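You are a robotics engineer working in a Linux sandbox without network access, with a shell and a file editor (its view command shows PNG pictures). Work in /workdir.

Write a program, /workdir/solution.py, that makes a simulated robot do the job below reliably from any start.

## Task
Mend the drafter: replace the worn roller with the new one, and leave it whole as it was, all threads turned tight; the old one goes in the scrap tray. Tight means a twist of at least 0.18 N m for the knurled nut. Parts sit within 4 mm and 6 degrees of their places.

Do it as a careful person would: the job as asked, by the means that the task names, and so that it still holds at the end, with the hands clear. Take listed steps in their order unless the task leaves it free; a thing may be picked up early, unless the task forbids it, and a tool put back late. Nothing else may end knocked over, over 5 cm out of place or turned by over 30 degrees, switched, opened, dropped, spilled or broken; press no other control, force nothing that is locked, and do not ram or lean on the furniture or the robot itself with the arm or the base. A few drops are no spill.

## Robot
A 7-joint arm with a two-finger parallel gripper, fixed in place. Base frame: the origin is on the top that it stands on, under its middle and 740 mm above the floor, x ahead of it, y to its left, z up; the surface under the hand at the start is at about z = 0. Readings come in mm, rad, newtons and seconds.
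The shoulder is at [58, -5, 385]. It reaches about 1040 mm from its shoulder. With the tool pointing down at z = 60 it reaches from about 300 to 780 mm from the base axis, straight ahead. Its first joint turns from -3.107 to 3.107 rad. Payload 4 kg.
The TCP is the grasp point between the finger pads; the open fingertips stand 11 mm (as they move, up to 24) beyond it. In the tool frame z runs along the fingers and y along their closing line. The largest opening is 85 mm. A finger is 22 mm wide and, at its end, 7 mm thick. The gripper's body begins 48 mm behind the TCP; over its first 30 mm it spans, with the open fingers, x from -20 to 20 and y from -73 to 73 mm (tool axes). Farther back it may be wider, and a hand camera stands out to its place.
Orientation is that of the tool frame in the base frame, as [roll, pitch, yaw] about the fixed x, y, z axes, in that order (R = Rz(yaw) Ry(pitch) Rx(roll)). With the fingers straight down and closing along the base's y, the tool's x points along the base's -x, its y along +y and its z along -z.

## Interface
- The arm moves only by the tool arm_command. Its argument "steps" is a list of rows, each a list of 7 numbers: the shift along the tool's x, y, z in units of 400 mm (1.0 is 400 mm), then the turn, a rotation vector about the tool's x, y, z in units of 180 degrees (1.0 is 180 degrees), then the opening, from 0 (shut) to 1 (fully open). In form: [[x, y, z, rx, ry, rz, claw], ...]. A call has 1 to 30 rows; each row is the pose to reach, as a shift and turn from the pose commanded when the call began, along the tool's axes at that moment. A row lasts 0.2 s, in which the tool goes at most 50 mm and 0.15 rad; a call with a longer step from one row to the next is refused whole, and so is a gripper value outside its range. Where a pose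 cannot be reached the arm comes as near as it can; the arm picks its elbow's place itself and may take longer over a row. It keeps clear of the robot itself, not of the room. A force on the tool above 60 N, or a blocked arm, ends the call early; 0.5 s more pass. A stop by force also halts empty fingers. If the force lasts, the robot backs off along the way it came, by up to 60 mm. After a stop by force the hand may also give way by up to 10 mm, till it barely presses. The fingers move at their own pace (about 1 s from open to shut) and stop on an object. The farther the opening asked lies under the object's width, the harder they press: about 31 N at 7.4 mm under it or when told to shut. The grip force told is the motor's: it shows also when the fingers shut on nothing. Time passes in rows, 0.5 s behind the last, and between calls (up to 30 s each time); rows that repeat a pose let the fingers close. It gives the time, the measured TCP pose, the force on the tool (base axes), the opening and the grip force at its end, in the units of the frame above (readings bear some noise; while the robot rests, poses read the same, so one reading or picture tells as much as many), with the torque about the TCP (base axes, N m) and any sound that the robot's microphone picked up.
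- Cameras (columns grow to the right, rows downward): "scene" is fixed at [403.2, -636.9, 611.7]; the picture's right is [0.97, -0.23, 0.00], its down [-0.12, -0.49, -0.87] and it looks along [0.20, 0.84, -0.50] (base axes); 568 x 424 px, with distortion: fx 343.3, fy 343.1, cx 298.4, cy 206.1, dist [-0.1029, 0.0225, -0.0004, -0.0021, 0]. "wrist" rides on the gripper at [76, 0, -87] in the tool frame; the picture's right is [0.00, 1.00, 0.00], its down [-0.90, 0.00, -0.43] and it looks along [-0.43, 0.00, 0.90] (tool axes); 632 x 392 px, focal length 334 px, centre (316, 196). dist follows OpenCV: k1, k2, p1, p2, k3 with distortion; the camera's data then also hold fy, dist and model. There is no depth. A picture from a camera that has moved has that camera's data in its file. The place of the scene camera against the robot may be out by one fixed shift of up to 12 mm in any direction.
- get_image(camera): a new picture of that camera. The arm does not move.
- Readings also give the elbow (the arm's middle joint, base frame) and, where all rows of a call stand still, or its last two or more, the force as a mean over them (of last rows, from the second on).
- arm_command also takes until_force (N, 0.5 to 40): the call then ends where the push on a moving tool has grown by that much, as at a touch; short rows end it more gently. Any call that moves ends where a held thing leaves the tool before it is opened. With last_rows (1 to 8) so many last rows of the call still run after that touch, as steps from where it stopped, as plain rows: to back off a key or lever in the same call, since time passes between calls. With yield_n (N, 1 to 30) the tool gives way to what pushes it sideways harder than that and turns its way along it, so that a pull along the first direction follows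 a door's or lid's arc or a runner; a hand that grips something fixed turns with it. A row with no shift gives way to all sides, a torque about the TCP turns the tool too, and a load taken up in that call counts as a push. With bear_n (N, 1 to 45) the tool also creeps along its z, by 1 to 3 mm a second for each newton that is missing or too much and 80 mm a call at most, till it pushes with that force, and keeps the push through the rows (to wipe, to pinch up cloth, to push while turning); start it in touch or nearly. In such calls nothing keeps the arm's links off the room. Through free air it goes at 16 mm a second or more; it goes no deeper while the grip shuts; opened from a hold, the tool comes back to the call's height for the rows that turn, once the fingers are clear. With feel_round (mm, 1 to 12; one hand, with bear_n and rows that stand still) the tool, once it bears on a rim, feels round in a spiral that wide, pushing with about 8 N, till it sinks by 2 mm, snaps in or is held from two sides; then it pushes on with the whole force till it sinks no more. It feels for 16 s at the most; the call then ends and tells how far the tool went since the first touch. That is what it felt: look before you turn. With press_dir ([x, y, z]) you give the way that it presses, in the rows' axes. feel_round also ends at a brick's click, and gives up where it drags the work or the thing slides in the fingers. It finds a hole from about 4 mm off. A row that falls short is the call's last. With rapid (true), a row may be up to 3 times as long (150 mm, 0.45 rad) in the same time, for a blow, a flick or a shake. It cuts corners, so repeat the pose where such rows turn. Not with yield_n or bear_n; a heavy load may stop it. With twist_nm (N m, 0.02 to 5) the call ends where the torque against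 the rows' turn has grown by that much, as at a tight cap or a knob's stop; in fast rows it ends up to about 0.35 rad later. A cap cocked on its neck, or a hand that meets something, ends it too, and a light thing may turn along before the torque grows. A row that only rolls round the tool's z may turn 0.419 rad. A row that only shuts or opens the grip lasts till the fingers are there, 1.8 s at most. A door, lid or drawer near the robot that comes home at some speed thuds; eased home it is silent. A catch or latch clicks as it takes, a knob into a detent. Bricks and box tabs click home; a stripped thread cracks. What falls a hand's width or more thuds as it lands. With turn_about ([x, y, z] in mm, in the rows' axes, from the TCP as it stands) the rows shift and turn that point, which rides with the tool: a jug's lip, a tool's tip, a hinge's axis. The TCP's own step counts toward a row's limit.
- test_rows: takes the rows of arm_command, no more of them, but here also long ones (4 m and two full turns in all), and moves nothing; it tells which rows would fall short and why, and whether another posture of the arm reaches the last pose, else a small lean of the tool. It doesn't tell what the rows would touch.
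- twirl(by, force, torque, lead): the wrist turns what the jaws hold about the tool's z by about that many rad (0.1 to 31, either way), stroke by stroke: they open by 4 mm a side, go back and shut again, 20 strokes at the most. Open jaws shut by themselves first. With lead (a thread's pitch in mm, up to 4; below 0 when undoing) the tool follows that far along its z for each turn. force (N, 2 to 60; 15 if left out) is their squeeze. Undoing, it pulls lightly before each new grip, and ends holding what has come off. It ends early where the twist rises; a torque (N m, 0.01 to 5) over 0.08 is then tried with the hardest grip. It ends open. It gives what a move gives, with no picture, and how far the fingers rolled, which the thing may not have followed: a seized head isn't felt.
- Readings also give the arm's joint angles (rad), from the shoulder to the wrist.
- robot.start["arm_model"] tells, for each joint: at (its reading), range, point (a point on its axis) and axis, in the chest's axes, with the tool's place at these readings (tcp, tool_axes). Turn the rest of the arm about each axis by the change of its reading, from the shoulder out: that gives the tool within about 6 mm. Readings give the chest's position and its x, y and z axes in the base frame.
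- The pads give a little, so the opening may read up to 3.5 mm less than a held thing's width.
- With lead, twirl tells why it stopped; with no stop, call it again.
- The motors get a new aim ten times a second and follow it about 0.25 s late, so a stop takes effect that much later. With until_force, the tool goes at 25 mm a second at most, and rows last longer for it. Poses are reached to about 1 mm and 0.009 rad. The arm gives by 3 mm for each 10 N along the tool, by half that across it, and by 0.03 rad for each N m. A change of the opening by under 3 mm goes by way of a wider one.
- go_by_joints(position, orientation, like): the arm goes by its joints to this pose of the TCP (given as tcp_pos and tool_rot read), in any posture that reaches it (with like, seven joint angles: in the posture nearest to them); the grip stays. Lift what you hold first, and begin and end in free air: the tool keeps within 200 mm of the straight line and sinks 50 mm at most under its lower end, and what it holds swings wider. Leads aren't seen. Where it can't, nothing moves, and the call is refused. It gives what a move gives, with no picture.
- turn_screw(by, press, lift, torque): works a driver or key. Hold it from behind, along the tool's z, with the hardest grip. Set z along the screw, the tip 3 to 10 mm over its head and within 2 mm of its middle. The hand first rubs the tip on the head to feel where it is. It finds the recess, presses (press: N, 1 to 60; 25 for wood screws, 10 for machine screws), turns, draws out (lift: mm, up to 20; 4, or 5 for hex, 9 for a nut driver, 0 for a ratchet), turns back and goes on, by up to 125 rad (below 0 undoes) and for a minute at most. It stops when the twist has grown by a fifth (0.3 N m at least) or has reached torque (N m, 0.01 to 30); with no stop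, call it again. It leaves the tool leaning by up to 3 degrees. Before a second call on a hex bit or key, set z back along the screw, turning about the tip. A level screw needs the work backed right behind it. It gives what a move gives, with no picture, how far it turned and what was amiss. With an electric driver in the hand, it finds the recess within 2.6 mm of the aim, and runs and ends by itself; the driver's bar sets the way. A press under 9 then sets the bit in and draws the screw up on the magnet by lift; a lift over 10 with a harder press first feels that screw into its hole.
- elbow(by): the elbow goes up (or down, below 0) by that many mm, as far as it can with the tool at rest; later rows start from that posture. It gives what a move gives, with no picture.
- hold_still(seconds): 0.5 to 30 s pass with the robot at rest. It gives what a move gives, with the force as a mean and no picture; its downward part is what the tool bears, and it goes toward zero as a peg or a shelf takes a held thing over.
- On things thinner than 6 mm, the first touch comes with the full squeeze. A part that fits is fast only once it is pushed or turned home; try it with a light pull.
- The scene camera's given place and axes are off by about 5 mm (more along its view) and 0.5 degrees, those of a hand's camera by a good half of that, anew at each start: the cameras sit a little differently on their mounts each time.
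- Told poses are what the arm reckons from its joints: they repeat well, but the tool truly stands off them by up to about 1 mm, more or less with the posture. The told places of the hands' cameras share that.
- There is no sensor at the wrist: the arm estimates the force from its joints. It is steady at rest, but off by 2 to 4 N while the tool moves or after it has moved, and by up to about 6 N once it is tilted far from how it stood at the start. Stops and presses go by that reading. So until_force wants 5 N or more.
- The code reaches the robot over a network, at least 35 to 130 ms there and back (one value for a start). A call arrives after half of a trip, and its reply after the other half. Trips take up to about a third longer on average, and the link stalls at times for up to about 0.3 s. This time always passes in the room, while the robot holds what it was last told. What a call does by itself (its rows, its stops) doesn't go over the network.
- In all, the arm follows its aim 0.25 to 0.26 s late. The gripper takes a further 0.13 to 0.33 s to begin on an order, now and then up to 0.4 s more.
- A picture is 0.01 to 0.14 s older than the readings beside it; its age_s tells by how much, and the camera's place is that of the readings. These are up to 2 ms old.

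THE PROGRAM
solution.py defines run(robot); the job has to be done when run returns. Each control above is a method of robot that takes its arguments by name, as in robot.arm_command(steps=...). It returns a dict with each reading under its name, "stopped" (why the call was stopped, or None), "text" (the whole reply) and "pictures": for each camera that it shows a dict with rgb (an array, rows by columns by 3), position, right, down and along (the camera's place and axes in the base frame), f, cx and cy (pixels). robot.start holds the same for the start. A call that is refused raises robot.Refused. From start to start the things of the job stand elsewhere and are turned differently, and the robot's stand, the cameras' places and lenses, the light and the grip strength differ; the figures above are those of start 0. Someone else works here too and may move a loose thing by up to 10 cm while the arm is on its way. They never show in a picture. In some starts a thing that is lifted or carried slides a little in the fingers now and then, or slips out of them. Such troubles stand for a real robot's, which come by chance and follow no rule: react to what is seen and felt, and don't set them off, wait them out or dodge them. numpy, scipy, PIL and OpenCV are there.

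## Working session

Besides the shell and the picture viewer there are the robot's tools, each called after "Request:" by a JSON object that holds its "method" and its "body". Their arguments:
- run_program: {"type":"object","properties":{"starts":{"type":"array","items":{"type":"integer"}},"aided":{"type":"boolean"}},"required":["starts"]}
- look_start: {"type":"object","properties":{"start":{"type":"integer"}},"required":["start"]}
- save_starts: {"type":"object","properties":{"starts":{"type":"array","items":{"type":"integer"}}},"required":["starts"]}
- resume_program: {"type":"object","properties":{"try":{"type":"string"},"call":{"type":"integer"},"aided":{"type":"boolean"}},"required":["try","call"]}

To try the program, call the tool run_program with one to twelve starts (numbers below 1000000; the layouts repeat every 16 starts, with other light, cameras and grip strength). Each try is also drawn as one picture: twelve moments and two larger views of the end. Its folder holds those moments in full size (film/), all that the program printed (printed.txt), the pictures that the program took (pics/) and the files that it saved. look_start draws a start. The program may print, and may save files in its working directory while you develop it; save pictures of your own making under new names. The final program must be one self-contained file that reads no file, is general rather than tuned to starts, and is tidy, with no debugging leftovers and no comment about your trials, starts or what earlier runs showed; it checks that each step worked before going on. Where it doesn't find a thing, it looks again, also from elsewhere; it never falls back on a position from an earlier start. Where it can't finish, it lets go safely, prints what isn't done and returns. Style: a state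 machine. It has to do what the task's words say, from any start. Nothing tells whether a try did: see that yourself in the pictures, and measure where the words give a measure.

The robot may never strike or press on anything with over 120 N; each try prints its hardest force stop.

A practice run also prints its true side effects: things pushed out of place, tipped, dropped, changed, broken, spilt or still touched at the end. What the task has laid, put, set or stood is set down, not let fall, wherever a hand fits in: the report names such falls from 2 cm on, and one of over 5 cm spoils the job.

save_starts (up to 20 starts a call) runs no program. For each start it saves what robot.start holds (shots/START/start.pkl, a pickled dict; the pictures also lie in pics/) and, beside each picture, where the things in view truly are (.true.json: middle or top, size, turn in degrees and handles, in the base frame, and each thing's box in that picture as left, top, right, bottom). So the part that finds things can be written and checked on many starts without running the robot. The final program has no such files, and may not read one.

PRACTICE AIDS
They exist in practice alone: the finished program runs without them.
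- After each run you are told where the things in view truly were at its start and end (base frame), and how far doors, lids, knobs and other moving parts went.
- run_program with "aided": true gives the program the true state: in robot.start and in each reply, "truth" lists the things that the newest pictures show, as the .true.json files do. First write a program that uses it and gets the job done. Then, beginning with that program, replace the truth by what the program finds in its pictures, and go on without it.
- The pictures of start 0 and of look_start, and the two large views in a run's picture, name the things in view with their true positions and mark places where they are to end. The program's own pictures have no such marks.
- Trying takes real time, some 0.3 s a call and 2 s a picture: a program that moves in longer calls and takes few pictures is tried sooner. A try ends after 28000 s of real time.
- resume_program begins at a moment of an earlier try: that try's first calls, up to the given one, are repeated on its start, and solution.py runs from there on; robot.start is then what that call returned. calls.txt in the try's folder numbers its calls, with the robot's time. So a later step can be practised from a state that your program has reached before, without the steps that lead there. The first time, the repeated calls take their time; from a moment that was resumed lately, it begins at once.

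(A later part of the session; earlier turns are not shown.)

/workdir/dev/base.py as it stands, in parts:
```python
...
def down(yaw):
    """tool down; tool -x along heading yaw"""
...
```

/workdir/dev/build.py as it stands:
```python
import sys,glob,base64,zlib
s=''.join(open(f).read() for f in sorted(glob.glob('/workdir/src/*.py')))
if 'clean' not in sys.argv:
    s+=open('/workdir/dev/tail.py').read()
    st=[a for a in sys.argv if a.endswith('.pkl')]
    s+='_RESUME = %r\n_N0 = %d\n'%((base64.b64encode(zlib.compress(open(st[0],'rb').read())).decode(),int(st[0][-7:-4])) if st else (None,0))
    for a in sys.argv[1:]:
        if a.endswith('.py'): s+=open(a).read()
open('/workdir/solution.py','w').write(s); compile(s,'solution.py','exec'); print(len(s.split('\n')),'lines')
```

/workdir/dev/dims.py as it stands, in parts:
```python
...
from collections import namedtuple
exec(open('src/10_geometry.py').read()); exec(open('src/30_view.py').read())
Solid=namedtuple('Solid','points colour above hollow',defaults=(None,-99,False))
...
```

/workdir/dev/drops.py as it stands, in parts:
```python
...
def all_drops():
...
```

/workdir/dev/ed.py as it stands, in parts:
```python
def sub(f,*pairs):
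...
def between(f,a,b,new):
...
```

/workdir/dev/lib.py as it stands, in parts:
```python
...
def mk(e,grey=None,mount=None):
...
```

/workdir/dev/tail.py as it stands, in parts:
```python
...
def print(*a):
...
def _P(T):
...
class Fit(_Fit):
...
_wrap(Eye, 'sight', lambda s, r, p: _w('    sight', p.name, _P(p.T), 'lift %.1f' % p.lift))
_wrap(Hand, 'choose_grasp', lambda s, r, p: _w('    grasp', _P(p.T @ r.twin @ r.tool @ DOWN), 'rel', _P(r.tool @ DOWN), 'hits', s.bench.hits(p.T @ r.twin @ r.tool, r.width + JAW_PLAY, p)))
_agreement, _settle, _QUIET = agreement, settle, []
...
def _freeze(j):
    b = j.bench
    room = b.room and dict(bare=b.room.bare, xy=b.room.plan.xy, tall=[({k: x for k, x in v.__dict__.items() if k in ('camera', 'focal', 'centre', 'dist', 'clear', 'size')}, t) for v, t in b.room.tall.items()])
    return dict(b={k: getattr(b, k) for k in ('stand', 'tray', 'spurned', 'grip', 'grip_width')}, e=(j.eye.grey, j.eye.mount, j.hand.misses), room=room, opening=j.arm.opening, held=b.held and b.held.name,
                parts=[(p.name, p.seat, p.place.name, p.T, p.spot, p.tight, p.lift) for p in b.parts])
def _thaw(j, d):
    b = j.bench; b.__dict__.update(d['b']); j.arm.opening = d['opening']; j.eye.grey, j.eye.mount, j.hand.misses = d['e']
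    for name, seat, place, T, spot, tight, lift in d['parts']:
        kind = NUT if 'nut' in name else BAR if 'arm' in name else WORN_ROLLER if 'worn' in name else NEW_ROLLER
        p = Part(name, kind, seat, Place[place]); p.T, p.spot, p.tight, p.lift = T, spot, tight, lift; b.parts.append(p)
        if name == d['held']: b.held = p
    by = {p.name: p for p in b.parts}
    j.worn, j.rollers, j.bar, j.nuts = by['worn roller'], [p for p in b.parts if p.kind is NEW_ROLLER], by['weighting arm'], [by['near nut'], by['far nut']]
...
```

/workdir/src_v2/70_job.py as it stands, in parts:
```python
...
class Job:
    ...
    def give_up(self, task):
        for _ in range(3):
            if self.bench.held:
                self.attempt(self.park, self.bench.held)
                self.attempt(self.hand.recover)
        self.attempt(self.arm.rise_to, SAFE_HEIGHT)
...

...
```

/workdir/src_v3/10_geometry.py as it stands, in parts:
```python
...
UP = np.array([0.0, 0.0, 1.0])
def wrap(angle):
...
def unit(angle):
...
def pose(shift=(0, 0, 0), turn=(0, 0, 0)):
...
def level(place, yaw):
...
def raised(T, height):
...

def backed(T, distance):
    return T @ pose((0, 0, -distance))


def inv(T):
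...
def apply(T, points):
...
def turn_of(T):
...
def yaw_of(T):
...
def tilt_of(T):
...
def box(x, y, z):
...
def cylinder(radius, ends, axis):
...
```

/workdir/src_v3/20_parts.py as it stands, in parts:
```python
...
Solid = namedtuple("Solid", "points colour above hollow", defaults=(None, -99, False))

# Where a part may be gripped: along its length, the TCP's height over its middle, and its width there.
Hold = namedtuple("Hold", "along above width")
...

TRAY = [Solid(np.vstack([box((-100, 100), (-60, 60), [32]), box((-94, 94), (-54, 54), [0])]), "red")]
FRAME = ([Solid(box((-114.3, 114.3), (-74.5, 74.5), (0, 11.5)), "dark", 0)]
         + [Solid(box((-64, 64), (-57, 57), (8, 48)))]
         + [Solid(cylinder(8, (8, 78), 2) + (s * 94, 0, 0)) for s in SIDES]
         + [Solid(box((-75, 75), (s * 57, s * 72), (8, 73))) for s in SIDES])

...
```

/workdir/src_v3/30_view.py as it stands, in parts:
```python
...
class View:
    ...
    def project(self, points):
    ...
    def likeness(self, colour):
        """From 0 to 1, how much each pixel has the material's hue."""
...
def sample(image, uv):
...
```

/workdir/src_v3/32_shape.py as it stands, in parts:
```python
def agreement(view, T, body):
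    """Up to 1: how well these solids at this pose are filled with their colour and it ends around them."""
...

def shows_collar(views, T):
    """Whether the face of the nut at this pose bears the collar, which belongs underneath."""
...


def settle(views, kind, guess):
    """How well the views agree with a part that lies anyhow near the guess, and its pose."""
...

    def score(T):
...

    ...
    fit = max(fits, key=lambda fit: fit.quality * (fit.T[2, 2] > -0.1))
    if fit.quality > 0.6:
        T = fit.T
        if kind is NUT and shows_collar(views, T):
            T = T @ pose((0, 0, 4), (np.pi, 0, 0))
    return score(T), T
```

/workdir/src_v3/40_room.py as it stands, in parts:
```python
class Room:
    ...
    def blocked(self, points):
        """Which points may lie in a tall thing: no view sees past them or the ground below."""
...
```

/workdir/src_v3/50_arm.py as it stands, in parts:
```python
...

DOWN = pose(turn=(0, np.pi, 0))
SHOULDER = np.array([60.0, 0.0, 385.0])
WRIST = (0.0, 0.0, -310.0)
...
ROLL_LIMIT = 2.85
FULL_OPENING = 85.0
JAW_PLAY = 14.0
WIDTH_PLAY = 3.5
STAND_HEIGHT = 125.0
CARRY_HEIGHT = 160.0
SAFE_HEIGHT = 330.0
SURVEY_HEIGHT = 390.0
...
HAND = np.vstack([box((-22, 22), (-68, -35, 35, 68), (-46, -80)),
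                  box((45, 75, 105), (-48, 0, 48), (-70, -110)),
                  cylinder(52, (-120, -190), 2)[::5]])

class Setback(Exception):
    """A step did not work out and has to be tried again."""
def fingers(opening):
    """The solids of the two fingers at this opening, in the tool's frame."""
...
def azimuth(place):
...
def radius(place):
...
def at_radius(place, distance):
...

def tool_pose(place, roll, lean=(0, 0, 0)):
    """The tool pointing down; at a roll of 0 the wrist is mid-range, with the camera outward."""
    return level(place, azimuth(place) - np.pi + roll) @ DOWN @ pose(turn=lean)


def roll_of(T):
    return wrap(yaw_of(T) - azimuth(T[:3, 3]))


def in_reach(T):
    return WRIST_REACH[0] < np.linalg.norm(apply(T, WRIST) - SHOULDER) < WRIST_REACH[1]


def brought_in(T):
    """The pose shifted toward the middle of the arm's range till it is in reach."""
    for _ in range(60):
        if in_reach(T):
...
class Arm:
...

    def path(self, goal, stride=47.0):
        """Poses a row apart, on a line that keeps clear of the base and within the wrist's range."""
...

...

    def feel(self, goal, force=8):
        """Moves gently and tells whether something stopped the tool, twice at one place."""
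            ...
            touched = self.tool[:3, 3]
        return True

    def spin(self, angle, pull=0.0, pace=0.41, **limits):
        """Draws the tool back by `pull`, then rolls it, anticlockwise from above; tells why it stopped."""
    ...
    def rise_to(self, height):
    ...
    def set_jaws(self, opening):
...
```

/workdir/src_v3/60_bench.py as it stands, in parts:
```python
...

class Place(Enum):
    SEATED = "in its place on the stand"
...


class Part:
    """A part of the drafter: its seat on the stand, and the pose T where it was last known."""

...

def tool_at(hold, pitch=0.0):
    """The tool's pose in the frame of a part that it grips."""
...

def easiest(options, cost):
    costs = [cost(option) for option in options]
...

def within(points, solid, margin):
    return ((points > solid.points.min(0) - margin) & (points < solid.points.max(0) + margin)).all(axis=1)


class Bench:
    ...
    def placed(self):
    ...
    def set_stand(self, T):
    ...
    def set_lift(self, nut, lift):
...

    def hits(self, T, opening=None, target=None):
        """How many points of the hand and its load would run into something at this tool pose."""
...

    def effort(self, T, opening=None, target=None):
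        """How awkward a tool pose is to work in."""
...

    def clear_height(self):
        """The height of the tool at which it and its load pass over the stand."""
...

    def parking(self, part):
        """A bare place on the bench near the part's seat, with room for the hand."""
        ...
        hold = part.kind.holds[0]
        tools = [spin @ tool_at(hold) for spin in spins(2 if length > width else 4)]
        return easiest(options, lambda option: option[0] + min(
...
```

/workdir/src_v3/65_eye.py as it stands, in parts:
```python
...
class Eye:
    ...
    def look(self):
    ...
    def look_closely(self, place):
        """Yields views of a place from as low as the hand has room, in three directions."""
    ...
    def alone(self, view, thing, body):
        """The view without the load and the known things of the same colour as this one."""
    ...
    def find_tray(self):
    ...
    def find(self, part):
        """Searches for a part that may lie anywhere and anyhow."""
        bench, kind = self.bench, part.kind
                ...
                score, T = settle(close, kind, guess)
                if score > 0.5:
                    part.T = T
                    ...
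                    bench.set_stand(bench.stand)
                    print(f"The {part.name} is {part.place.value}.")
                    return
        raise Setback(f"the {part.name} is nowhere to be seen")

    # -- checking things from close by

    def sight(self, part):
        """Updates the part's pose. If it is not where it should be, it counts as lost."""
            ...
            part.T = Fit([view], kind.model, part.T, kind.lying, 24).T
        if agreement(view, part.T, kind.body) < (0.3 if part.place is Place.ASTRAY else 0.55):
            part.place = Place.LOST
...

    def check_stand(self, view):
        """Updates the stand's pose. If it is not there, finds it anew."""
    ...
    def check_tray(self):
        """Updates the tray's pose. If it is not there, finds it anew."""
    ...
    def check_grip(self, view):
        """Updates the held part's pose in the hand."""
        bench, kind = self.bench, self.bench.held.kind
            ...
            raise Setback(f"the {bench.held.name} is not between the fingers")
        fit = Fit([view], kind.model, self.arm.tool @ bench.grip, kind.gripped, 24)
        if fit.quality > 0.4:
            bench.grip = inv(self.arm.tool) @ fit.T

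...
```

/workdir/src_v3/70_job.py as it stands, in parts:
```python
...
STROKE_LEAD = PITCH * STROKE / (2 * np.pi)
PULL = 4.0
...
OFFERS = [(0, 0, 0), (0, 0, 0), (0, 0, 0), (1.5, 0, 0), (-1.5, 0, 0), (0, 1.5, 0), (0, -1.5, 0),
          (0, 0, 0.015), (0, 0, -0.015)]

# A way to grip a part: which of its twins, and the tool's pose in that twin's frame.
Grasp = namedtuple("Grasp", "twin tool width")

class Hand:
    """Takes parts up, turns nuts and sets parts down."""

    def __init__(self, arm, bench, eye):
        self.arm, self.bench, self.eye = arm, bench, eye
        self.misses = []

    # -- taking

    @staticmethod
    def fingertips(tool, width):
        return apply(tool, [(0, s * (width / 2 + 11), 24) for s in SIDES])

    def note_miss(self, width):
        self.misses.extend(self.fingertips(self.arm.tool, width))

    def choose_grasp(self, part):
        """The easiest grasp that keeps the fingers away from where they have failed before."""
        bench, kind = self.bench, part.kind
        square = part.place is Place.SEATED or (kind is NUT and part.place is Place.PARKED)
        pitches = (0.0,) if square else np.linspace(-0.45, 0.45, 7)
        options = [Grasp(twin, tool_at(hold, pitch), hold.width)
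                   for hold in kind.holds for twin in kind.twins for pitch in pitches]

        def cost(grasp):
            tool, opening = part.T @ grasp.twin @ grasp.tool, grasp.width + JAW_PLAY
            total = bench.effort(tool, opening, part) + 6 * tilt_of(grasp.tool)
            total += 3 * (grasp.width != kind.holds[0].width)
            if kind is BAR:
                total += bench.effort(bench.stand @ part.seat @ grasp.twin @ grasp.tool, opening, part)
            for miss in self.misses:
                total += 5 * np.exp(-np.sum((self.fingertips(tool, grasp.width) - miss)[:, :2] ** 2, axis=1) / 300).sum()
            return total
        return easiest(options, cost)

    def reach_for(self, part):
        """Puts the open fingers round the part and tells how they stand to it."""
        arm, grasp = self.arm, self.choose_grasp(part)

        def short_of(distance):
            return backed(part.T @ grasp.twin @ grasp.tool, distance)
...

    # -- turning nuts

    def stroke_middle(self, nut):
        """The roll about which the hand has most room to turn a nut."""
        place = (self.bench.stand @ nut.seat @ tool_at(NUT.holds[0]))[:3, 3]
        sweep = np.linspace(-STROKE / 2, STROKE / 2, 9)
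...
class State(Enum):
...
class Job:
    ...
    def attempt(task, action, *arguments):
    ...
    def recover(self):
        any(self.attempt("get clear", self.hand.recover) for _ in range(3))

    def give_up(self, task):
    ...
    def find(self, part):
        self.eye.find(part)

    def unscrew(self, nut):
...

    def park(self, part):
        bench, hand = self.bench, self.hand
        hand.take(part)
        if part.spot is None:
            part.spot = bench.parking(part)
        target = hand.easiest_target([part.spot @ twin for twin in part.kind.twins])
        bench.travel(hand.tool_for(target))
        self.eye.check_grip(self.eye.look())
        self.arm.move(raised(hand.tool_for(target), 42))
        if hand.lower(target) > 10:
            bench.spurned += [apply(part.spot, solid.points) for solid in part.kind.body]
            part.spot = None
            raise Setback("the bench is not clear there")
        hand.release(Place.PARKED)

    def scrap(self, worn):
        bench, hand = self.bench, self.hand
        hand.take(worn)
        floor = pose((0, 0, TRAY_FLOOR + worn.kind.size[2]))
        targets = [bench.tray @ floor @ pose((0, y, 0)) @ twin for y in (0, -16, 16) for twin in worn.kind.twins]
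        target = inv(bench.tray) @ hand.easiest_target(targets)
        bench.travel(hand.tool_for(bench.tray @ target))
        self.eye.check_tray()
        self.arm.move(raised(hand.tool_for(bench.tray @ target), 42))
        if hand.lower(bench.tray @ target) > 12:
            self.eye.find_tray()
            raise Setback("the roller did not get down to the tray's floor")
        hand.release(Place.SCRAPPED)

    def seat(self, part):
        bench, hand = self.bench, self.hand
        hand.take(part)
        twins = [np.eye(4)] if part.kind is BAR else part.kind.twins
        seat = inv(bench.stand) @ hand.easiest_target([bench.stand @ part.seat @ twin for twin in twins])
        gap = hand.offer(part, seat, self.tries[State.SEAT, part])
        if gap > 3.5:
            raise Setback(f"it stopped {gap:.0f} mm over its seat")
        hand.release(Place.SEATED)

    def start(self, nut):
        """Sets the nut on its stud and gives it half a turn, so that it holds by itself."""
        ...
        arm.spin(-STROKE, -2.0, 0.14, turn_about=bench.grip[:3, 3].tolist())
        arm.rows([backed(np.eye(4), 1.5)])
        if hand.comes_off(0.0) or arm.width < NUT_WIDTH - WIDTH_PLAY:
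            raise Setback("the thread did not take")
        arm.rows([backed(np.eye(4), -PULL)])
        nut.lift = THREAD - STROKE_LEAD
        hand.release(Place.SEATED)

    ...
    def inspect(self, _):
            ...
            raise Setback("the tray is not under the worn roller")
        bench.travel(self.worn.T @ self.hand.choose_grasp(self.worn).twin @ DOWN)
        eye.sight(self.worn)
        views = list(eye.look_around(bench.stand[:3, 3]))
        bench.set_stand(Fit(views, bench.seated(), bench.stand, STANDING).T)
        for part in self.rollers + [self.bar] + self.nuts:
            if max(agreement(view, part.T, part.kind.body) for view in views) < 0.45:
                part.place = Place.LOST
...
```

```bash
cd /workdir && cat > /tmp/e.py <<'E'
import sys; sys.path.insert(0,'/workdir/dev')
from ed import *
sub('10_geometry.py','''def backed(T, distance):
    return T @ pose((0, 0, -distance))
''','''def backed(tool, distance):
    """A tool pose drawn back as steeply as the plane of its pads allows."""
    way = UP - tool[2, 1] * tool[:3, 1]
    return pose(distance * way / np.linalg.norm(way)) @ tool


def pitched(degrees):
    return pose(turn=(0, np.radians(degrees), 0))


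def rolled(degrees):
    return pose(turn=(np.radians(degrees), 0, 0))
''')
between('20_parts.py','# Where a part may be gripped','TRAY = [','''# A way to grip a part: the tool's pose in its frame, its width there, and how awkward that is.
Hold = namedtuple("Hold", "tool width cost")

# A way to set a part down: its pose against lying upright, and what it is afterward.
Rest = namedtuple("Rest", "T place")

Kind = namedtuple("Kind", [
    "model",    # its solids
    "body",     # the solids that its colour fills
    "size",     # half its length, width and height
    "visible",  # the least agreement with a picture that shows it
    "holds",    # the best one first
    "rests",    # the steps by which it is righted when it has fallen over
    "twins",    # the turns that leave it looking the same
    "entry",    # how far over its seat it first touches
    "lying",    # how far a fit may move it on the bench (mm, then rad)
    "gripped",  # the same in the hand
    "fallen",   # the same after a fall
    "askew",    # how far it may have turned about its x, y and z in a fall
])


class Place(Enum):
    SEATED = "in its place on the stand"
    PARKED = "lying ready on the bench"
    HELD = "in the hand"
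    ASTRAY = "lying or held awkwardly"
    SCRAPPED = "in the tray"
    LOST = "out of sight"


SIDES = (-1, 1)
DOWN = pitched(180)
PITCH = 1.25
THREAD = 6.0
TRAY_FLOOR = 4.0
TALLEST = 280.0
COT_TOPS = [(s * x, 0, 10) for s in SIDES for x in (32, 38, 44)]
SADDLES = [(x + d, y, 0) for x in (-50, 0, 50) for d in (-3, 3) for y in (-4, 4)]

FIXED = 1e-6
STANDING = (8, 8, 1, 0.003, 0.003, 0.1)
NUDGED = (2, 2, 0.3, 0.001, 0.001, 0.015)
ON_STUD = (0.1, 0.1, 4, FIXED, FIXED, FIXED)
MOUNT_ERROR = (3, 3, 3, 0.006, 0.006, 0.006)


def spins(count):
    return [level((0, 0, 0), 2 * np.pi * k / count) for k in range(count)]


def holds(where, above, width, cost=0.0):
    """Holds from above, square on and slanted, with the TCP so far above the pose `where`."""
    return [Hold(where @ pitched(slant) @ pose(above * UP) @ DOWN, width, cost + 0.1 * abs(slant))
            for slant in (0, -9, 9, -17, 17, -26, 26)]


def roller(colour, radius, visible):
    cots = [Solid(cylinder(radius, (s * 22.3, s * 53.8), 0), colour) for s in SIDES]
    steel = [Solid(cylinder(4, (s * 54, s * 72), 0)) for s in SIDES] + [Solid(cylinder(7, (-22, 22), 0))]
    by_cots = [hold for s in SIDES for hold in holds(pose((s * 41, 0, 0)), 15, 2 * radius - 0.8, 3)]
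    return Kind(
        model=cots + steel, body=cots, size=(72, radius, radius), visible=visible,
        holds=holds(np.eye(4), 15, 13.7) + by_cots, rests=[],
        twins=[spin @ rolled(roll) for spin in spins(2) for roll in range(-28, 29, 7)],
        entry=26, lying=(6, 6, 5, FIXED, 0.08, 0.1), gripped=(3, 1, 1, FIXED, 0.02, 0.005),
        fallen=(6, 4, 4, FIXED, 0.1, 0.1), askew=(FIXED, 0.9, 0.5))


NEW_ROLLER = roller("teal", 13.9, 0.55)
WORN_ROLLER = roller("brown", 13.2, 0.25)

# On its side, the weighting arm is taken by its flat faces and tipped till it settles on its saddles.
BEAM = [Solid(box((-108, 108), (-13, 13), (-1.5, 10)), "red")]
BAR = Kind(
    model=BEAM + [Solid(cylinder(4.6, (10, 10), 2) + (s * 94, 0, 0), "red", hollow=True) for s in SIDES],
    body=BEAM, size=(108, 13, 10), visible=0.55,
    holds=holds(pose((-28, 0, 0)), 22, 26.0) + [
        hold for s in SIDES for hold in holds(pose((-25, 0, 4.2)) @ rolled(s * 90), 25, 11.7, 8)],
    rests=[Rest(pose(4.3 * UP) @ rolled(s * 32), Place.LOST) for s in SIDES], twins=spins(2),
    entry=19, lying=(6, 6, 3, 0.02, 0.02, 0.1), gripped=(3, 1, 2, 0.005, 0.03, 0.005),
    fallen=(10, 4, 4, 0.2, 0.05, 0.05), askew=(np.pi / 2, 0.6, 0.4))

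# Upside down, a nut is stood on its rim and then laid flat, each time held by a corner of the pads.
NUT_WIDTH = 29.4
NUT_TURNS = [Hold(pose(2 * UP) @ pitched(slant) @ pose((aside, 0, above)) @ DOWN, NUT_WIDTH, cost)
             for slant, aside, above, cost in [(60, -3.5, 19.0, 8), (-30, 2.0, 19.4, 8),
                                               (-120, -7.5, 19.8, 16), (150, 3.8, 22.1, 26)]]
NUT = Kind(
    model=[Solid(cylinder(15, (-4, 8), 2)), Solid(cylinder(14.5, (8, 8), 2), "gold"),
           Solid(cylinder(4.7, (8, 8), 2), "gold", hollow=True)],
    body=[Solid(cylinder(14.8, (-4, 8), 2), "gold"), Solid(cylinder(8.5, (-8, -4), 2), "gold")],
    size=(15, 15, 8), visible=0.3, holds=holds(np.eye(4), 19.5, NUT_WIDTH) + NUT_TURNS,
    rests=[Rest(pose(6.7 * UP) @ pitched(s * 90), Place.ASTRAY) for s in SIDES], twins=spins(12),
    entry=7, lying=(6, 6, 1, 0.01, 0.01, FIXED), gripped=(3, 1, 0.1, FIXED, FIXED, FIXED),
    fallen=(4, 4, 4, 0.3, 0.3, FIXED), askew=(FIXED, np.pi, np.pi))

''')
sub('20_parts.py','''         + [Solid(cylinder(8, (8, 78), 2) + (s * 94, 0, 0)) for s in SIDES]
''','''         + [Solid(cylinder(r, ends, 2) + (s * 94, 0, 0)) for s in SIDES for r, ends in [(8, (8, 78)), (4, (78, 97))]]
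''')
between('32_shape.py','def shows_collar','def settle','''def faces(view, T):
    """The cosine of the angle under which the view sees the top of a part."""
    camera = apply(inv(T), view.camera[:3, 3])
    return camera[2] / np.linalg.norm(camera)


def shows_collar(views, T):
    """Whether the top of the nut at this pose bears the collar, which belongs underneath."""
    turns, radii = np.linspace(0, 2 * np.pi, 48, endpoint=False), np.arange(6.5, 13.0)
    face = apply(T, [r * unit(turn) + NUT.size[2] * UP for turn in turns for r in radii])
    rays = [sample(view.light, view.project(face)).reshape(len(turns), -1) for view in views if faces(view, T) > 0.6]
    return bool(rays) and np.median(np.abs(np.diff(rays, 2)).max(axis=2)) > 0.08


def plainness(views, T):
    """Above 0 if the top of the weighting arm at this pose is plain red, below if it bears the saddles."""
    face = apply(T, SADDLES + BAR.size[2] * UP)
    return sum(sample(view.likeness("red"), view.project(face)).mean() - 0.6
               for view in views if faces(view, T) > 0.15)


''')
sub('32_shape.py','''    if fit.quality > 0.6:
        T = fit.T
        if kind is NUT and shows_collar(views, T):
            T = T @ pose((0, 0, 4), (np.pi, 0, 0))
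    return score(T), T

''','''    if fit.quality > 0.6:
        T = fit.T
        if kind is NUT and shows_collar(views, T):
            T = T @ pose(4 * UP) @ DOWN
    if kind is BAR:
        T = max(T, T @ pose(8.5 * UP) @ rolled(180), key=lambda T: plainness(views, T))
    return score(T), T
''')

sub('50_arm.py','DOWN = pose(turn=(0, np.pi, 0))\n','',
'''STAND_HEIGHT = 125.0
CARRY_HEIGHT = 160.0
''','TRAVEL_HEIGHT = 160.0\n','cylinder(52, (-120, -190), 2)','cylinder(52, (-120, -190, -260), 2)')
between('50_arm.py','def tool_pose','def in_reach','''def tool_pose(place, roll, lean=(0, 0, 0)):
    """The tool pointing down; at a roll of 0 the wrist is mid-range, with the camera outward."""
    return level(place, azimuth(place)) @ pose(turn=lean) @ level((0, 0, 0), roll - np.pi) @ DOWN


def lean_of(T):
    """The turn that tips the tool away from pointing down, in axes that face outward."""
    pointing = apply(level((0, 0, 0), -azimuth(T[:3, 3])), T[:3, 2])
    return np.cross(pointing, UP) / np.sinc(tilt_of(T) / np.pi)


def roll_of(T):
    return -yaw_of(inv(tool_pose(T[:3, 3], 0, lean_of(T))) @ T)


''')
between('50_arm.py','    def path(','    def feel','''    def path(self, goal, stride=None):
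        """Poses a row apart, on a line that keeps clear of the base and within the wrist's range."""
        stride = stride or (47.0 if self.opening else 25.0)
        rolls = self.roll, self.roll + wrap(roll_of(goal) - self.roll)
        if abs(rolls[1]) > max(ROLL_LIMIT + 0.1, abs(rolls[0]) + 0.1):
            rolls = rolls[0], roll_of(goal)
        ends = [np.r_[T[:3, 3], roll, lean_of(T)] for T, roll in zip((self.tool, goal), rolls)]
        nearest = min(radius(end) for end in ends)
        for count in range(int(np.linalg.norm((ends[1] - ends[0])[:3]) / stride) + 1, 400):
            stops = np.linspace(*ends, count + 1)
            poses = [tool_pose(at_radius(s, max(radius(s), nearest)), s[3], s[4:]) for s in stops]
            steps = [inv(a) @ b for a, b in zip(poses, poses[1:])]
            if all(np.linalg.norm(s[:3, 3]) < 48 and np.linalg.norm(turn_of(s)) < 0.145 for s in steps):
                break
        return poses[1:]

    def follow(self, poses, **limits):
        """Goes through the poses and tells why it stopped, if it did."""
        origin, poses = self.tool, poses + poses[-1:]
        for first in range(0, len(poses), 20):
            leg = poses[first:first + 20]
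            stopped = self.rows([inv(origin) @ T for T in leg], **limits)
            origin = leg[-1]
            if stopped or np.linalg.norm(self.tool[:3, 3] - origin[:3, 3]) > 8:
                return stopped or "out of reach"
        return None

    def go(self, poses):
        stopped = self.follow(poses)
        if stopped:
            raise Setback(f"a move ended early: {stopped}")

    def move(self, goal):
        self.go(self.path(goal))

''')

between('60_bench.py','class Place(Enum)','class Part','''LOW_THINGS = 45.0  # over the tray, the spare roller's cradle and all that lies on the bench
CARRY_GAP = 15.0


''')
between('60_bench.py','def tool_at','def easiest','')
sub('60_bench.py','''def within(points, solid, margin):
    return ((points > solid.points.min(0) - margin) & (points < solid.points.max(0) + margin)).all(axis=1)
''','''def within(points, corners, margin):
    return ((points > corners.min(axis=0) - margin) & (points < corners.max(axis=0) + margin)).all(axis=1)
''')
between('60_bench.py','    def hits(','    def effort','''    def obstacles(self, target=None):
        """Yields the known solids, each as a pose and its points in that frame."""
        things = [(part.T, part.kind.body) for part in self.placed() if part is not target]
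        for frame, solids in [(self.stand, FRAME)] + things:
            for solid in solids:
                yield frame, solid.points

    def load_points(self):
        """Points around the held part, in the tool's frame."""
        if not self.held:
            return np.zeros((0, 3))
        length, width, height = self.held.kind.size
        return apply(self.grip, box(np.linspace(-length, length, 11), (-width, width), (-height, height)))

    def hits(self, T, opening=None, target=None):
        """How many points of the hand and its load would run into something at this tool pose."""
        tips = np.vstack(fingers(self.arm.width if opening is None else opening))
        points = apply(T, np.vstack([HAND, tips]))
        margin = np.r_[np.full(len(HAND), 4.0), np.full(len(tips), 0.5)][:, None]
        inside = points[:, 2] < margin[:, 0]
        for frame, corners in self.obstacles(target):
            inside |= within(apply(inv(frame), points), corners, margin)
        return inside.sum() + self.room.blocked(apply(T, np.vstack([HAND, self.load_points()]))).sum()

''')
between('60_bench.py','    def clear_height','    def parking','''    def clear_height(self, T):
        """The least height of this tool pose at which the hand and its load pass over what lies there."""
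        points = apply(T, np.vstack([HAND, self.load_points(), *fingers(self.arm.width)]))
        floor = np.full(len(points), LOW_THINGS)
        for frame, corners in self.obstacles():
            unturned = level((0, 0, 0), -yaw_of(frame))
            corners = apply(unturned @ frame, corners)
            over = within(apply(unturned, points)[:, :2], corners[:, :2], 20)
            floor[over] = np.maximum(floor[over], corners[:, 2].max() + CARRY_GAP)
        return T[2, 3] + (floor - points[:, 2]).max()

    def obstructed(self, poses):
        hits = [self.hits(T) for T in poses] if self.room else [0]
        return max(hits) > max(hits[0], hits[-1])

    def travel(self, goal, height=TRAVEL_HEIGHT):
        """Brings the tool over the goal at this height, by a way that is clear."""
        goal = brought_in(raised(goal, height - goal[2, 3]))
        self.arm.rise_to(min(height, SAFE_HEIGHT))
        if self.obstructed([self.arm.tool] + self.arm.path(goal)):
            self.arm.rise_to(SAFE_HEIGHT)
            self.arm.move(brought_in(raised(goal, max(0.0, SAFE_HEIGHT - height))))
        self.arm.move(goal)

    def carry(self, goal):
        """Brings the load to the goal or over it, no higher than the things on the way call for."""
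        arm = self.arm
        poses = [arm.tool] + arm.path(raised(goal, arm.tool[2, 3] - goal[2, 3]), 20.0)
        needs = np.array([self.clear_height(T) for T in poses])
        needs[-1] = max(needs[-1], goal[2, 3])
        rows = np.arange(len(poses))
        heights = (needs - 20 * np.abs(rows - rows[:, None])).max(axis=1)
        poses = [brought_in(raised(T, height - T[2, 3])) for T, height in zip(poses, heights)]
        if self.obstructed(poses):
            self.travel(goal, max(TRAVEL_HEIGHT, heights.max()))
            poses = poses[-1:]
        arm.go(arm.path(poses[0]) + poses[1:])

''')
sub('60_bench.py','spin @ tool_at(hold)','spin @ hold.tool')

sub('65_eye.py','CARRY_HEIGHT','TRAVEL_HEIGHT',
'if score > 0.5:','if score > max(0.42, kind.visible):',
'(0.3 if part.place is Place.ASTRAY else 0.55)','kind.visible * (0.6 if part.place is Place.ASTRAY else 1)',
'''        fit = Fit([view], kind.model, self.arm.tool @ bench.grip, kind.gripped, 24)
        if fit.quality > 0.4:
''','''        fits = {slide: Fit([view], kind.model, raised(self.arm.tool @ bench.grip, -slide), kind.gripped, 24)
                for slide in (0, 3, 6, 9)}
        fit = fits[max(fits, key=lambda slide: fits[slide].quality - 0.012 * slide)]
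        if fit.quality > 0.4:
''',
'"""Updates the held part\'s pose in the hand."""','"""Updates the held part\'s pose in the hand, where it may have slid."""')

between('70_job.py','# A way to grip a part','    # -- turning nuts','''class Hand:
    """Takes parts up, turns nuts and sets parts down."""

    def __init__(self, arm, bench, eye):
        self.arm, self.bench, self.eye = arm, bench, eye
        self.tried = []

    # -- taking

    @staticmethod
    def fingertips(tool, width):
        return apply(tool, [(0, s * (width / 2 + 11), 24) for s in SIDES])[:, :2]

    def choose_grasp(self, part):
        """The easiest twin and hold that keep the fingers away from where they have failed before."""
        bench, kind = self.bench, part.kind
        square = part.place is Place.SEATED or (part.place is Place.PARKED and kind is not NEW_ROLLER)
        options = [(twin, hold) for twin in kind.twins for hold in kind.holds
                   if not square or hold.tool[2, 2] < -0.999]

        def cost(option):
            twin, hold = option
            tool, opening = part.T @ twin @ hold.tool, hold.width + JAW_PLAY
            total = hold.cost + bench.effort(tool, opening, part)
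            if kind is BAR and square:
                total += bench.effort(bench.stand @ part.seat @ twin @ hold.tool, opening, part)
            tips = self.fingertips(tool, hold.width)
            return total + sum(5 * np.exp(-((tips - tip) ** 2).sum(axis=1) / 300).sum() for tip in self.tried)

        twin, hold = easiest(options, cost)
        self.tried.extend(self.fingertips(part.T @ twin @ hold.tool, hold.width))
        return twin, hold

    def reach_for(self, part):
        """Puts the open fingers round the part and tells how they stand to it."""
        arm, (twin, hold) = self.arm, self.choose_grasp(part)

        def short_of(distance):
            return backed(part.T @ twin @ hold.tool, distance)

        arm.opening = hold.width + JAW_PLAY
        self.bench.travel(short_of(40), max(TRAVEL_HEIGHT, short_of(40)[2, 3]))
        self.eye.sight(part)
        if part.place is Place.ASTRAY:
            arm.feel(short_of(36))
        else:
            arm.move(short_of(36))
        self.eye.sight(part)
        if arm.feel(short_of(30)) or arm.feel(short_of(0)):
            if arm.tool[2, 3] - short_of(0)[2, 3] > 4:
                raise Setback(f"something is in the way of the fingers at the {part.name}")
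            arm.move(backed(arm.tool, 1))
        return twin, hold

    def take(self, part):
        if self.bench.held is part:
            return
        twin, hold = self.reach_for(part)
        if part.kind is BAR:  # it is to go back the same way round
            part.T, part.seat = part.T @ twin, part.seat @ twin
        grip = inv(hold.tool)
        grip[[0, 2], 3] = (inv(self.arm.tool) @ part.T)[[0, 2], 3]
        self.close_on(part, grip, hold.width)

    def close_on(self, part, grip, width):
        """Grips the part and lifts it free."""
        arm, bench = self.arm, self.bench
        arm.set_jaws(0)
        if abs(arm.width - width) > WIDTH_PLAY:
            raise Setback(f"the fingers missed the {part.name}")
        bench.held, bench.grip, bench.grip_width = part, grip, width
        if part.place is not Place.ASTRAY:
            part.place = Place.HELD
        if arm.feel(raised(arm.tool, part.kind.entry + 3), 16):
            raise Setback(f"the {part.name} is caught")
        self.tried.clear()

    # -- setting down

    def tool_for(self, target):
        return target @ inv(self.bench.grip)

    def effort(self, target):
        return self.bench.effort(self.tool_for(target), self.bench.grip_width + JAW_PLAY)

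    def lower(self, target):
        """Lowers the held part till it touches; tells how far over the target that is."""
        if not self.arm.feel(raised(self.tool_for(target), -10)):
            raise Setback(f"the {self.bench.held.name} met nothing to rest on")
        return (self.arm.tool @ self.bench.grip)[2, 3] - target[2, 3]

    def offer(self, part, seat, attempt):
        """Lines the held part up over its seat and lowers it; tells how far over the seat it stops."""
        bench, entry = self.bench, part.kind.entry
        x, y, yaw = OFFERS[attempt % len(OFFERS)]
        seat = seat @ level((x, y, 0), yaw)
        bench.carry(raised(self.tool_for(bench.stand @ seat), entry + 22))
        for height in (entry + 13, entry + 8):
            view = self.eye.look()
            self.eye.check_grip(view)
            self.eye.check_stand(view)
            self.arm.move(raised(self.tool_for(bench.stand @ seat), height))
        self.arm.move(raised(self.tool_for(bench.stand @ seat), entry + 4))
        return self.lower(bench.stand @ seat)

    def release(self, place, T):
        """Lets go of the held part at this pose, backs off and checks that it stays."""
        bench, part = self.bench, self.bench.held
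        bench.held, part.place, part.T = None, place, T
        bench.set_stand(bench.stand)
        self.let_go(bench.grip_width)
        if place is not Place.LOST:
            self.eye.sight(part)

    def let_go(self, width):
        self.arm.set_jaws(width + JAW_PLAY)
        self.arm.move(backed(self.arm.tool, 30))
        self.arm.rise_to(TRAVEL_HEIGHT)

    def recover(self):
        """After a setback: notes a lost part, lets go of a caught one and gets the hand clear."""
        arm, bench, part = self.arm, self.bench, self.bench.held
        arm.set_jaws(arm.opening)
        if part and abs(arm.width - bench.grip_width) < WIDTH_PLAY:
            rise = bench.clear_height(arm.tool) - arm.tool[2, 3]
            if rise < 2 or not arm.feel(raised(arm.tool, min(rise, part.kind.entry + 3)), 16):
                return
        elif part and arm.width > 5:  # it hangs by another edge
            arm.feel(raised(arm.tool, -arm.tool[2, 3]))
        if part:
            bench.held, part.place, part.T = None, Place.LOST, arm.tool @ bench.grip
        if arm.opening == 0:
            arm.set_jaws(min(max(arm.width, 14) + JAW_PLAY, FULL_OPENING))
        arm.rise_to(TRAVEL_HEIGHT)

    def abandon(self):
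        """Sets the held part down on whatever is under it."""
        self.arm.feel(raised(self.arm.tool, -self.arm.tool[2, 3]))
        self.bench.held = None
        self.let_go(self.bench.grip_width)

''')
sub('70_job.py','tool_at(NUT.holds[0])','NUT.holds[0].tool',
'''        any(self.attempt("get clear", self.hand.recover) for _ in range(3))
''','''        for _ in range(3):
            if self.attempt("get clear", self.hand.recover):
                return
''',
'''        self.eye.find(part)
''','''        if not self.eye.find(part):
            self.tries[State.FIND, part] += 2  # a whole search in vain counts threefold
            raise Setback(f"the {part.name} is nowhere to be seen")
        print(f"The {part.name} is {part.place.value}.")
''',
'''        arm.rows([backed(np.eye(4), 1.5)])
''','''        arm.rows([pose((0, 0, -1.5))])
''','arm.rows([backed(np.eye(4), -PULL)])','arm.rows([pose((0, 0, PULL))])',
'''        nut.lift = THREAD - STROKE_LEAD
        hand.release(Place.SEATED)''','''        nut.lift = THREAD - STROKE_LEAD
        hand.release(Place.SEATED, stud)''')
sub('65_eye.py','''                    print(f"The {part.name} is {part.place.value}.")
                    return
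        raise Setback(f"the {part.name} is nowhere to be seen")
''','''                    return True
        return False
''','"""Searches for a part that may lie anywhere and anyhow."""','"""Searches for a part that may lie anywhere and anyhow, and tells whether it was found."""')
between('70_job.py','    def park(','    def start(','''    def park(self, part):
        """Lays a part on the bench; one that has fallen over is turned a step toward upright."""
        bench, hand = self.bench, self.hand
        hand.take(part)
        if part.spot is None:
            part.spot = bench.parking(part)
        options = [Rest(part.spot @ twin @ rest.T, rest.place)
                   for rest in [Rest(np.eye(4), Place.PARKED)] + part.kind.rests for twin in part.kind.twins]
        target, place = easiest(options, lambda rest: hand.effort(rest.T) + 30 * (rest.place is not Place.PARKED))
        bench.carry(hand.tool_for(target))
        if tilt_of(bench.grip) < 0.5:
            self.eye.check_grip(self.eye.look())
        if hand.lower(target) > 10:
            bench.spurned += [apply(part.spot, solid.points) for solid in part.kind.body]
            part.spot = None
            raise Setback("the bench is not clear there")
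        hand.release(place, target)

    def scrap(self, worn):
        bench, hand = self.bench, self.hand
        hand.take(worn)
        floors = [pose((0, y, TRAY_FLOOR + worn.kind.size[2])) @ twin
                  for y in (0, -16, 16) for twin in worn.kind.twins]
        floor = easiest(floors, lambda floor: hand.effort(bench.tray @ floor))
        bench.carry(raised(hand.tool_for(bench.tray @ floor), 110))
        self.eye.check_tray()
        self.arm.move(raised(hand.tool_for(bench.tray @ floor), 45))
        if hand.lower(bench.tray @ floor) > 14:
            self.eye.find_tray()
            raise Setback("the roller did not get down to the tray's floor")
        hand.release(Place.SCRAPPED, bench.tray @ floor)

    def seat(self, part):
        bench, hand = self.bench, self.hand
        hand.take(part)
        seats = [part.seat] if part.kind is BAR else [part.seat @ twin for twin in part.kind.twins]
        seat = easiest(seats, lambda seat: hand.effort(bench.stand @ seat))
        gap = hand.offer(part, seat, self.tries[State.SEAT, part])
        if gap > 3.5:
            raise Setback(f"it stopped {gap:.0f} mm over its seat")
        hand.release(Place.SEATED, bench.stand @ seat)

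''')
sub('70_job.py','''        bench.travel(self.worn.T @ self.hand.choose_grasp(self.worn).twin @ DOWN)
        eye.sight(self.worn)
''','''        if not any(eye.shows(view, self.worn) for view in eye.look_closely(self.worn.T[:3, 3])):
            self.worn.place = Place.LOST
            raise Setback("the worn roller is not where it was laid")
''','if max(agreement(view, part.T, part.kind.body) for view in views) < 0.45:','if not any(eye.shows(view, part) for view in views):')
between('65_eye.py','    def sight(','    def check_stand','''    def shows(self, view, part):
        least = part.kind.visible * (0.6 if part.place is Place.ASTRAY else 1.0)
        return agreement(self.alone(view, part, part.kind.body), part.T, part.kind.body) > least

    def sight(self, part):
        """Updates the part's pose. If it is not where it should be, it counts as lost."""
        view, kind = self.look(), part.kind
        if part.place is Place.SEATED:
            self.check_stand(view)
        views = [self.alone(view, part, kind.body)]
        if part.place is Place.SEATED and kind is NUT:
            seat = self.bench.stand @ part.seat
            self.bench.set_lift(part, Fit(views, kind.model, raised(seat, THREAD / 2), ON_STUD).T[2, 3] - seat[2, 3])
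        if part.place is Place.PARKED:
            part.T = Fit(views, kind.model, part.T, kind.lying, 24).T
        if not self.shows(view, part):
            part.place = Place.LOST
            raise Setback(f"the {part.name} is not where it should be")

''')
sub('/workdir/dev/tail.py',"_P(p.T @ r.twin @ r.tool @ DOWN), 'rel', _P(r.tool @ DOWN), 'hits', s.bench.hits(p.T @ r.twin @ r.tool, r.width + JAW_PLAY, p)","_P(p.T @ r[0] @ r[1].tool @ DOWN), 'rel', _P(r[1].tool @ DOWN), 'hits', s.bench.hits(p.T @ r[0] @ r[1].tool, r[1].width + JAW_PLAY, p)",
"j.hand.misses), room","j.hand.tried), room","j.eye.mount, j.hand.misses = d['e']","j.eye.mount, _ = d['e']")
E
python3 /tmp/e.py && python3 dev/build.py && grep -n "CARRY_HEIGHT\|tool_at\|easiest_target\|STAND_HEIGHT" src/*.py; grep -h "agree" runs/018_start{13,57,61,62,63,68}/dbg.txt | awk '{a[$2]=a[$2]" "$3} END{for(k in a) print k, a[k]}' | while read k r; do echo $k $(echo $r | tr ' ' '\n' | sort -n | head -12); done; for s in 13 57 61 62 63 68; do tail -22 runs/018_start$s/dbg.txt | grep agree | awk '{printf "%s ",$3}'; echo; done
```

```text
1685 lines
gold 0.00 0.00 0.00 0.00 0.00 0.07 0.51 0.65 0.69 0.70 0.70 0.71
brown 0.42 0.47 0.60 0.62 0.62 0.63 0.64 0.66 0.66 0.67 0.67 0.68
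red -0.01 0.67 0.70 0.70 0.71 0.72 0.72 0.72 0.73 0.73 0.73 0.73
teal 0.81 0.81 0.81 0.82 0.82 0.82 0.82 0.83 0.83 0.83 0.83 0.83
0.84 0.88 0.85 0.81 0.86 0.85 0.87 0.88 0.83 0.71 0.80 0.74 0.79 0.75 0.74 0.69 0.00 0.72 
0.88 0.88 0.82 0.83 0.87 0.85 0.88 0.88 0.82 0.67 0.78 0.72 0.88 0.78 0.76 0.65 0.07 0.78 
0.83 0.86 0.83 0.82 0.87 0.83 0.81 0.87 0.84 0.70 0.81 0.73 0.81 0.79 0.79 0.70 0.00 0.76 
0.82 0.86 0.89 0.88 0.88 0.86 0.83 0.89 0.89 0.72 0.80 0.72 0.74 0.78 0.81 0.79 0.00 0.72 
0.87 0.87 0.84 0.83 0.87 0.85 0.86 0.89 0.85 0.70 0.81 0.73 0.85 0.75 0.75 0.70 0.00 0.75 
0.84 0.88 0.85 0.87 0.88 0.85 0.85 0.88 0.86 0.73 0.83 0.73 0.81 0.74 0.77 0.75 0.00 0.75 
```

```bash
cd /workdir && python3 dev/build.py && cat > /tmp/t.py <<'E'
import sys; sys.path.insert(0,'/workdir/dev')
from drops import *
rng=np.random.default_rng(0)
for _ in range(3):
    r=rng.uniform(-3,3); l=np.r_[rng.uniform(-.7,.7,2),0]; T=tool_pose(np.array([400,200,50.]),r,l); print(r,roll_of(T),l,lean_of(T))
for h in NUT_TURNS:
    for b in (0,90,-90,180):
        z={0:8,180:8}.get(b,14.7); T=pose((0,0,z))@pitched(b)@h.tool
        if T[2,2]<-.45: print('cost',h.cost,'nut',b,'tilt %.0f'%np.degrees(tilt_of(T)),'cam up' if T[2,0]>0 else 'cam down','finger z %.1f'%apply(T,np.vstack(fingers(29.4)))[:,2].min(),'hand z %.1f'%apply(T,HAND)[:,2].min())
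for d in all_drops():
    t=d['truth']
    if not t or not d['close'] or 'roller' in d['name']: continue
    kind=NUT if 'nut' in d['name'] else BAR
    V=[mk(e) for e in d['close']]; t0=time.time()
    s,T=settle(V,kind,level(np.array(t['centre'])+(8,-6,0),np.radians(t['yaw'])+.1))
    print(d['run'][9:],d['name'],'%.2f'%s,T[:3,3]-t['centre'],'tilt %.0f'%np.degrees(np.arccos(T[2,2])),t['tilt'],'y slope %.2f'%T[2,1],'%.1fs'%(time.time()-t0), '%.2f %.2f'%(plainness(V,T),plainness(V,T@pose(8.5*UP)@rolled(180))) if kind is BAR else '')
E
python3 /tmp/t.py
```

```text
1685 lines
0.8217701239287258 0.8217701239287257 [-0.32 -0.64  0.  ] [-0.32 -0.64  0.  ]
-2.9008341868288254 -2.900834186828826 [0.44 0.58 0.  ] [ 0.44  0.58 -0.  ]
0.6398146546030792 0.6398146546030791 [0.32 0.06 0.  ] [ 0.32  0.06 -0.  ]
cost 8 nut 0 tilt 60 cam up finger z 1.3 hand z 26.5
cost 8 nut -90 tilt 30 cam down finger z 3.6 hand z 37.5
cost 8 nut 0 tilt 30 cam down finger z 2.0 hand z 35.9
cost 8 nut 90 tilt 60 cam up finger z 1.4 hand z 26.6
cost 16 nut 90 tilt 30 cam down finger z 2.3 hand z 36.2
cost 16 nut 180 tilt 60 cam up finger z 1.1 hand z 26.3
cost 26 nut -90 tilt 60 cam up finger z 1.2 hand z 26.4
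cost 26 nut 180 tilt 30 cam down finger z 1.2 hand z 35.2
1 near nut 0.85 [-0.51 -1.97 -6.6 ] tilt 21 0 y slope 0.00 1.2s 
1 far nut 0.86 [ 0.17 -1.36 -2.75] tilt 165 0 y slope 0.00 1.1s 
1 weighting arm 0.70 [-2.75  1.41 -5.99] tilt 33 0 y slope 0.55 2.6s 0.89 0.00
2 near nut 0.82 [ 0.43 -0.11 -7.97] tilt 95 124 y slope 0.00 1.3s 
2 far nut 0.78 [-0.62  0.91 -2.32] tilt 28 0 y slope 0.00 1.8s 
2 weighting arm 0.91 [-0.97  0.69 -3.77] tilt 25 25 y slope 0.11 4.0s 1.20 0.00
3 near nut 0.59 [ 1.86 -0.55 -3.96] tilt 147 142 y slope -0.06 1.4s 
3 far nut 0.58 [ 3.15  2.19 -1.64] tilt 87 90 y slope 0.00 1.1s 
3 weighting arm 0.85 [ 3.73 -3.18 -3.01] tilt 14 27 y slope -0.24 3.1s 1.01 0.00
4 near nut 0.75 [-0.04 -1.45  9.77] tilt 139 0 y slope 0.00 1.1s 
4 weighting arm 0.76 [ 1.57 -1.39  6.34] tilt 90 90 y slope 1.00 1.6s 0.40 -0.60
6 near nut 0.83 [ 1.94  1.19 -0.69] tilt 28 0 y slope -0.00 1.5s 
6 far nut 0.79 [ 1.59  0.69 -4.89] tilt 37 180 y slope 0.00 0.9s 
6 weighting arm 0.90 [ 2.56  1.24 -4.56] tilt 2 22 y slope -0.04 2.5s 1.20 0.00
7 near nut 0.79 [-0.74 -0.42 -6.2 ] tilt 3 0 y slope 0.04 1.5s 
7 far nut 0.75 [ 0.19  0.21 -6.62] tilt 177 180 y slope 0.01 1.4s 
7 weighting arm 0.87 [ 0.08  0.34 -5.3 ] tilt 90 90 y slope 1.00 2.1s 0.40 -0.60
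8 near nut 0.78 [0.91 0.86 2.3 ] tilt 31 0 y slope 0.00 1.2s 
8 far nut 0.75 [-1.2  -0.83 -0.06] tilt 139 180 y slope 0.00 0.9s 
8 weighting arm 0.75 [1.58 0.25 1.33] tilt 90 90 y slope -1.00 2.6s 0.04 -0.60
9 near nut 0.78 [ 2.37  0.84 -4.87] tilt 5 0 y slope -0.08 1.0s 
9 far nut 0.81 [ 0.58  0.03 -5.44] tilt 26 28 y slope -0.16 1.2s 
9 weighting arm 0.91 [ 1.48 -1.17 -2.15] tilt 16 0 y slope -0.27 4.2s 1.20 0.00
10 near nut 0.79 [ 0.69 -1.43  2.78] tilt 1 0 y slope -0.02 1.1s 
10 far nut 0.77 [ 1.05 -1.97  1.08] tilt 178 180 y slope 0.03 1.0s 
10 weighting arm 0.87 [ 0.89 -1.77  3.76] tilt 90 90 y slope -1.00 2.6s 0.40 -1.12
11 near nut 0.76 [-0.88  0.65 -4.31] tilt 15 0 y slope 0.00 0.9s 
11 far nut 0.76 [ 0.99  0.31 -1.38] tilt 26 0 y slope -0.00 1.1s 
11 weighting arm 0.81 [-12.14  15.68  -5.91] tilt 15 0 y slope -0.26 1.3s 1.20 0.00
12 near nut 0.72 [ 0.18  0.01 17.85] tilt 132 0 y slope -0.00 1.1s 
12 far nut 0.76 [-0.27  2.84 11.15] tilt 48 32 y slope -0.00 1.0s 
12 weighting arm 0.79 [ 4.83 -0.04 11.05] tilt 13 0 y slope -0.22 2.2s 1.20 0.00
13 near nut 0.77 [-0.69 -0.4  -3.74] tilt 6 6 y slope 0.07 0.7s 
13 weighting arm 0.88 [-0.75  0.34 -4.14] tilt 3 3 y slope 0.03 1.4s 1.20 0.00
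```

```bash
cd /workdir && sed -i "s/V=\[mk(e) for e in d\['close'\]\]/V=[mk(e,e['grey'],e['mount']) for e in d['close']]/" /tmp/t.py && python3 /tmp/t.py | tail -34
```

```text
1 near nut 0.79 [ 0.39 -1.97 -0.57] tilt 1 0 y slope 0.02 1.2s 
1 far nut 0.80 [ 0.01 -1.7  -0.47] tilt 1 0 y slope -0.02 1.2s 
1 weighting arm 0.68 [ 37.96 -25.31  -1.12] tilt 12 0 y slope -0.22 1.7s 0.20 0.00
2 near nut 0.83 [-0.27  0.56 -6.35] tilt 111 124 y slope -0.00 1.0s 
2 far nut 0.77 [-0.54  0.69 -1.54] tilt 1 0 y slope 0.01 0.9s 
2 weighting arm 0.94 [-0.91  0.8  -1.79] tilt 25 25 y slope 0.10 1.9s 1.20 0.00
3 near nut 0.57 [ 1.88 -0.82 -0.11] tilt 144 142 y slope -0.07 1.2s 
3 far nut 0.61 [ 1.11 -0.17  0.36] tilt 89 90 y slope 0.00 1.3s 
3 weighting arm 0.87 [ 1.1  -0.92  0.25] tilt 26 27 y slope 0.44 2.4s 0.80 0.00
4 near nut 0.74 [ 1.91 -0.01 -0.49] tilt 1 0 y slope 0.01 0.9s 
4 weighting arm 0.83 [ 1.97 -1.44 -1.02] tilt 86 90 y slope 1.00 1.7s 0.40 -0.60
6 near nut 0.83 [ 1.39  0.89 -1.29] tilt 1 0 y slope 0.01 1.5s 
6 far nut 0.79 [ 1.18  0.28 -2.19] tilt 178 180 y slope 0.02 0.9s 
6 weighting arm 0.92 [ 1.44  0.19 -0.63] tilt 23 22 y slope -0.38 1.6s 1.20 0.00
7 near nut 0.77 [-0.34 -0.22 -1.13] tilt 1 0 y slope 0.02 1.0s 
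7 far nut 0.73 [ 0.26  0.13 -1.62] tilt 178 180 y slope 0.02 1.0s 
7 weighting arm 0.88 [ 0.74  0.68 -0.4 ] tilt 90 90 y slope 1.00 1.8s 0.40 -0.60
8 near nut 0.81 [ 0.97 -0.35 -1.45] tilt 1 0 y slope 0.01 1.4s 
8 far nut 0.76 [ 0.52 -0.43 -2.54] tilt 178 180 y slope 0.02 1.1s 
8 weighting arm 0.82 [ 1.47 -1.57 -1.13] tilt 97 90 y slope -0.99 2.0s 0.08 -0.60
9 near nut 0.77 [ 1.32  0.28 -0.1 ] tilt 2 0 y slope 0.00 1.0s 
9 far nut 0.81 [ 0.87 -0.32  0.03] tilt 27 28 y slope 0.21 0.9s 
9 weighting arm 0.92 [ 1.33 -0.02 -0.8 ] tilt 1 0 y slope 0.01 2.3s 1.20 0.00
10 near nut 0.77 [ 0.73 -1.51  1.06] tilt 0 0 y slope -0.01 1.2s 
10 far nut 0.75 [ 0.93 -1.86  0.17] tilt 178 180 y slope 0.01 1.0s 
10 weighting arm 0.86 [ 1.25 -2.64  2.11] tilt 90 90 y slope -1.00 2.4s 0.40 -1.17
11 near nut 0.77 [ 1.04  0.88 -1.87] tilt 2 0 y slope -0.01 0.7s 
11 far nut 0.80 [ 0.84  0.5  -1.5 ] tilt 1 0 y slope 0.03 1.0s 
11 weighting arm 0.86 [-9.99 15.4  -1.42] tilt 1 0 y slope -0.02 1.4s 1.20 0.00
12 near nut 0.78 [ 0.54  1.13 -0.85] tilt 1 0 y slope 0.01 1.1s 
12 far nut 0.81 [-0.03  2.18 -0.21] tilt 31 32 y slope -0.04 0.8s 
12 weighting arm 0.82 [-0.31  0.91 -0.18] tilt 1 0 y slope -0.02 1.5s 1.20 0.00
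13 near nut 0.75 [-0.62 -0.5  -0.29] tilt 6 6 y slope -0.03 1.3s 
13 weighting arm 0.88 [-0.61 -0.07 -1.21] tilt 3 3 y slope -0.00 1.4s 1.20 0.00
```

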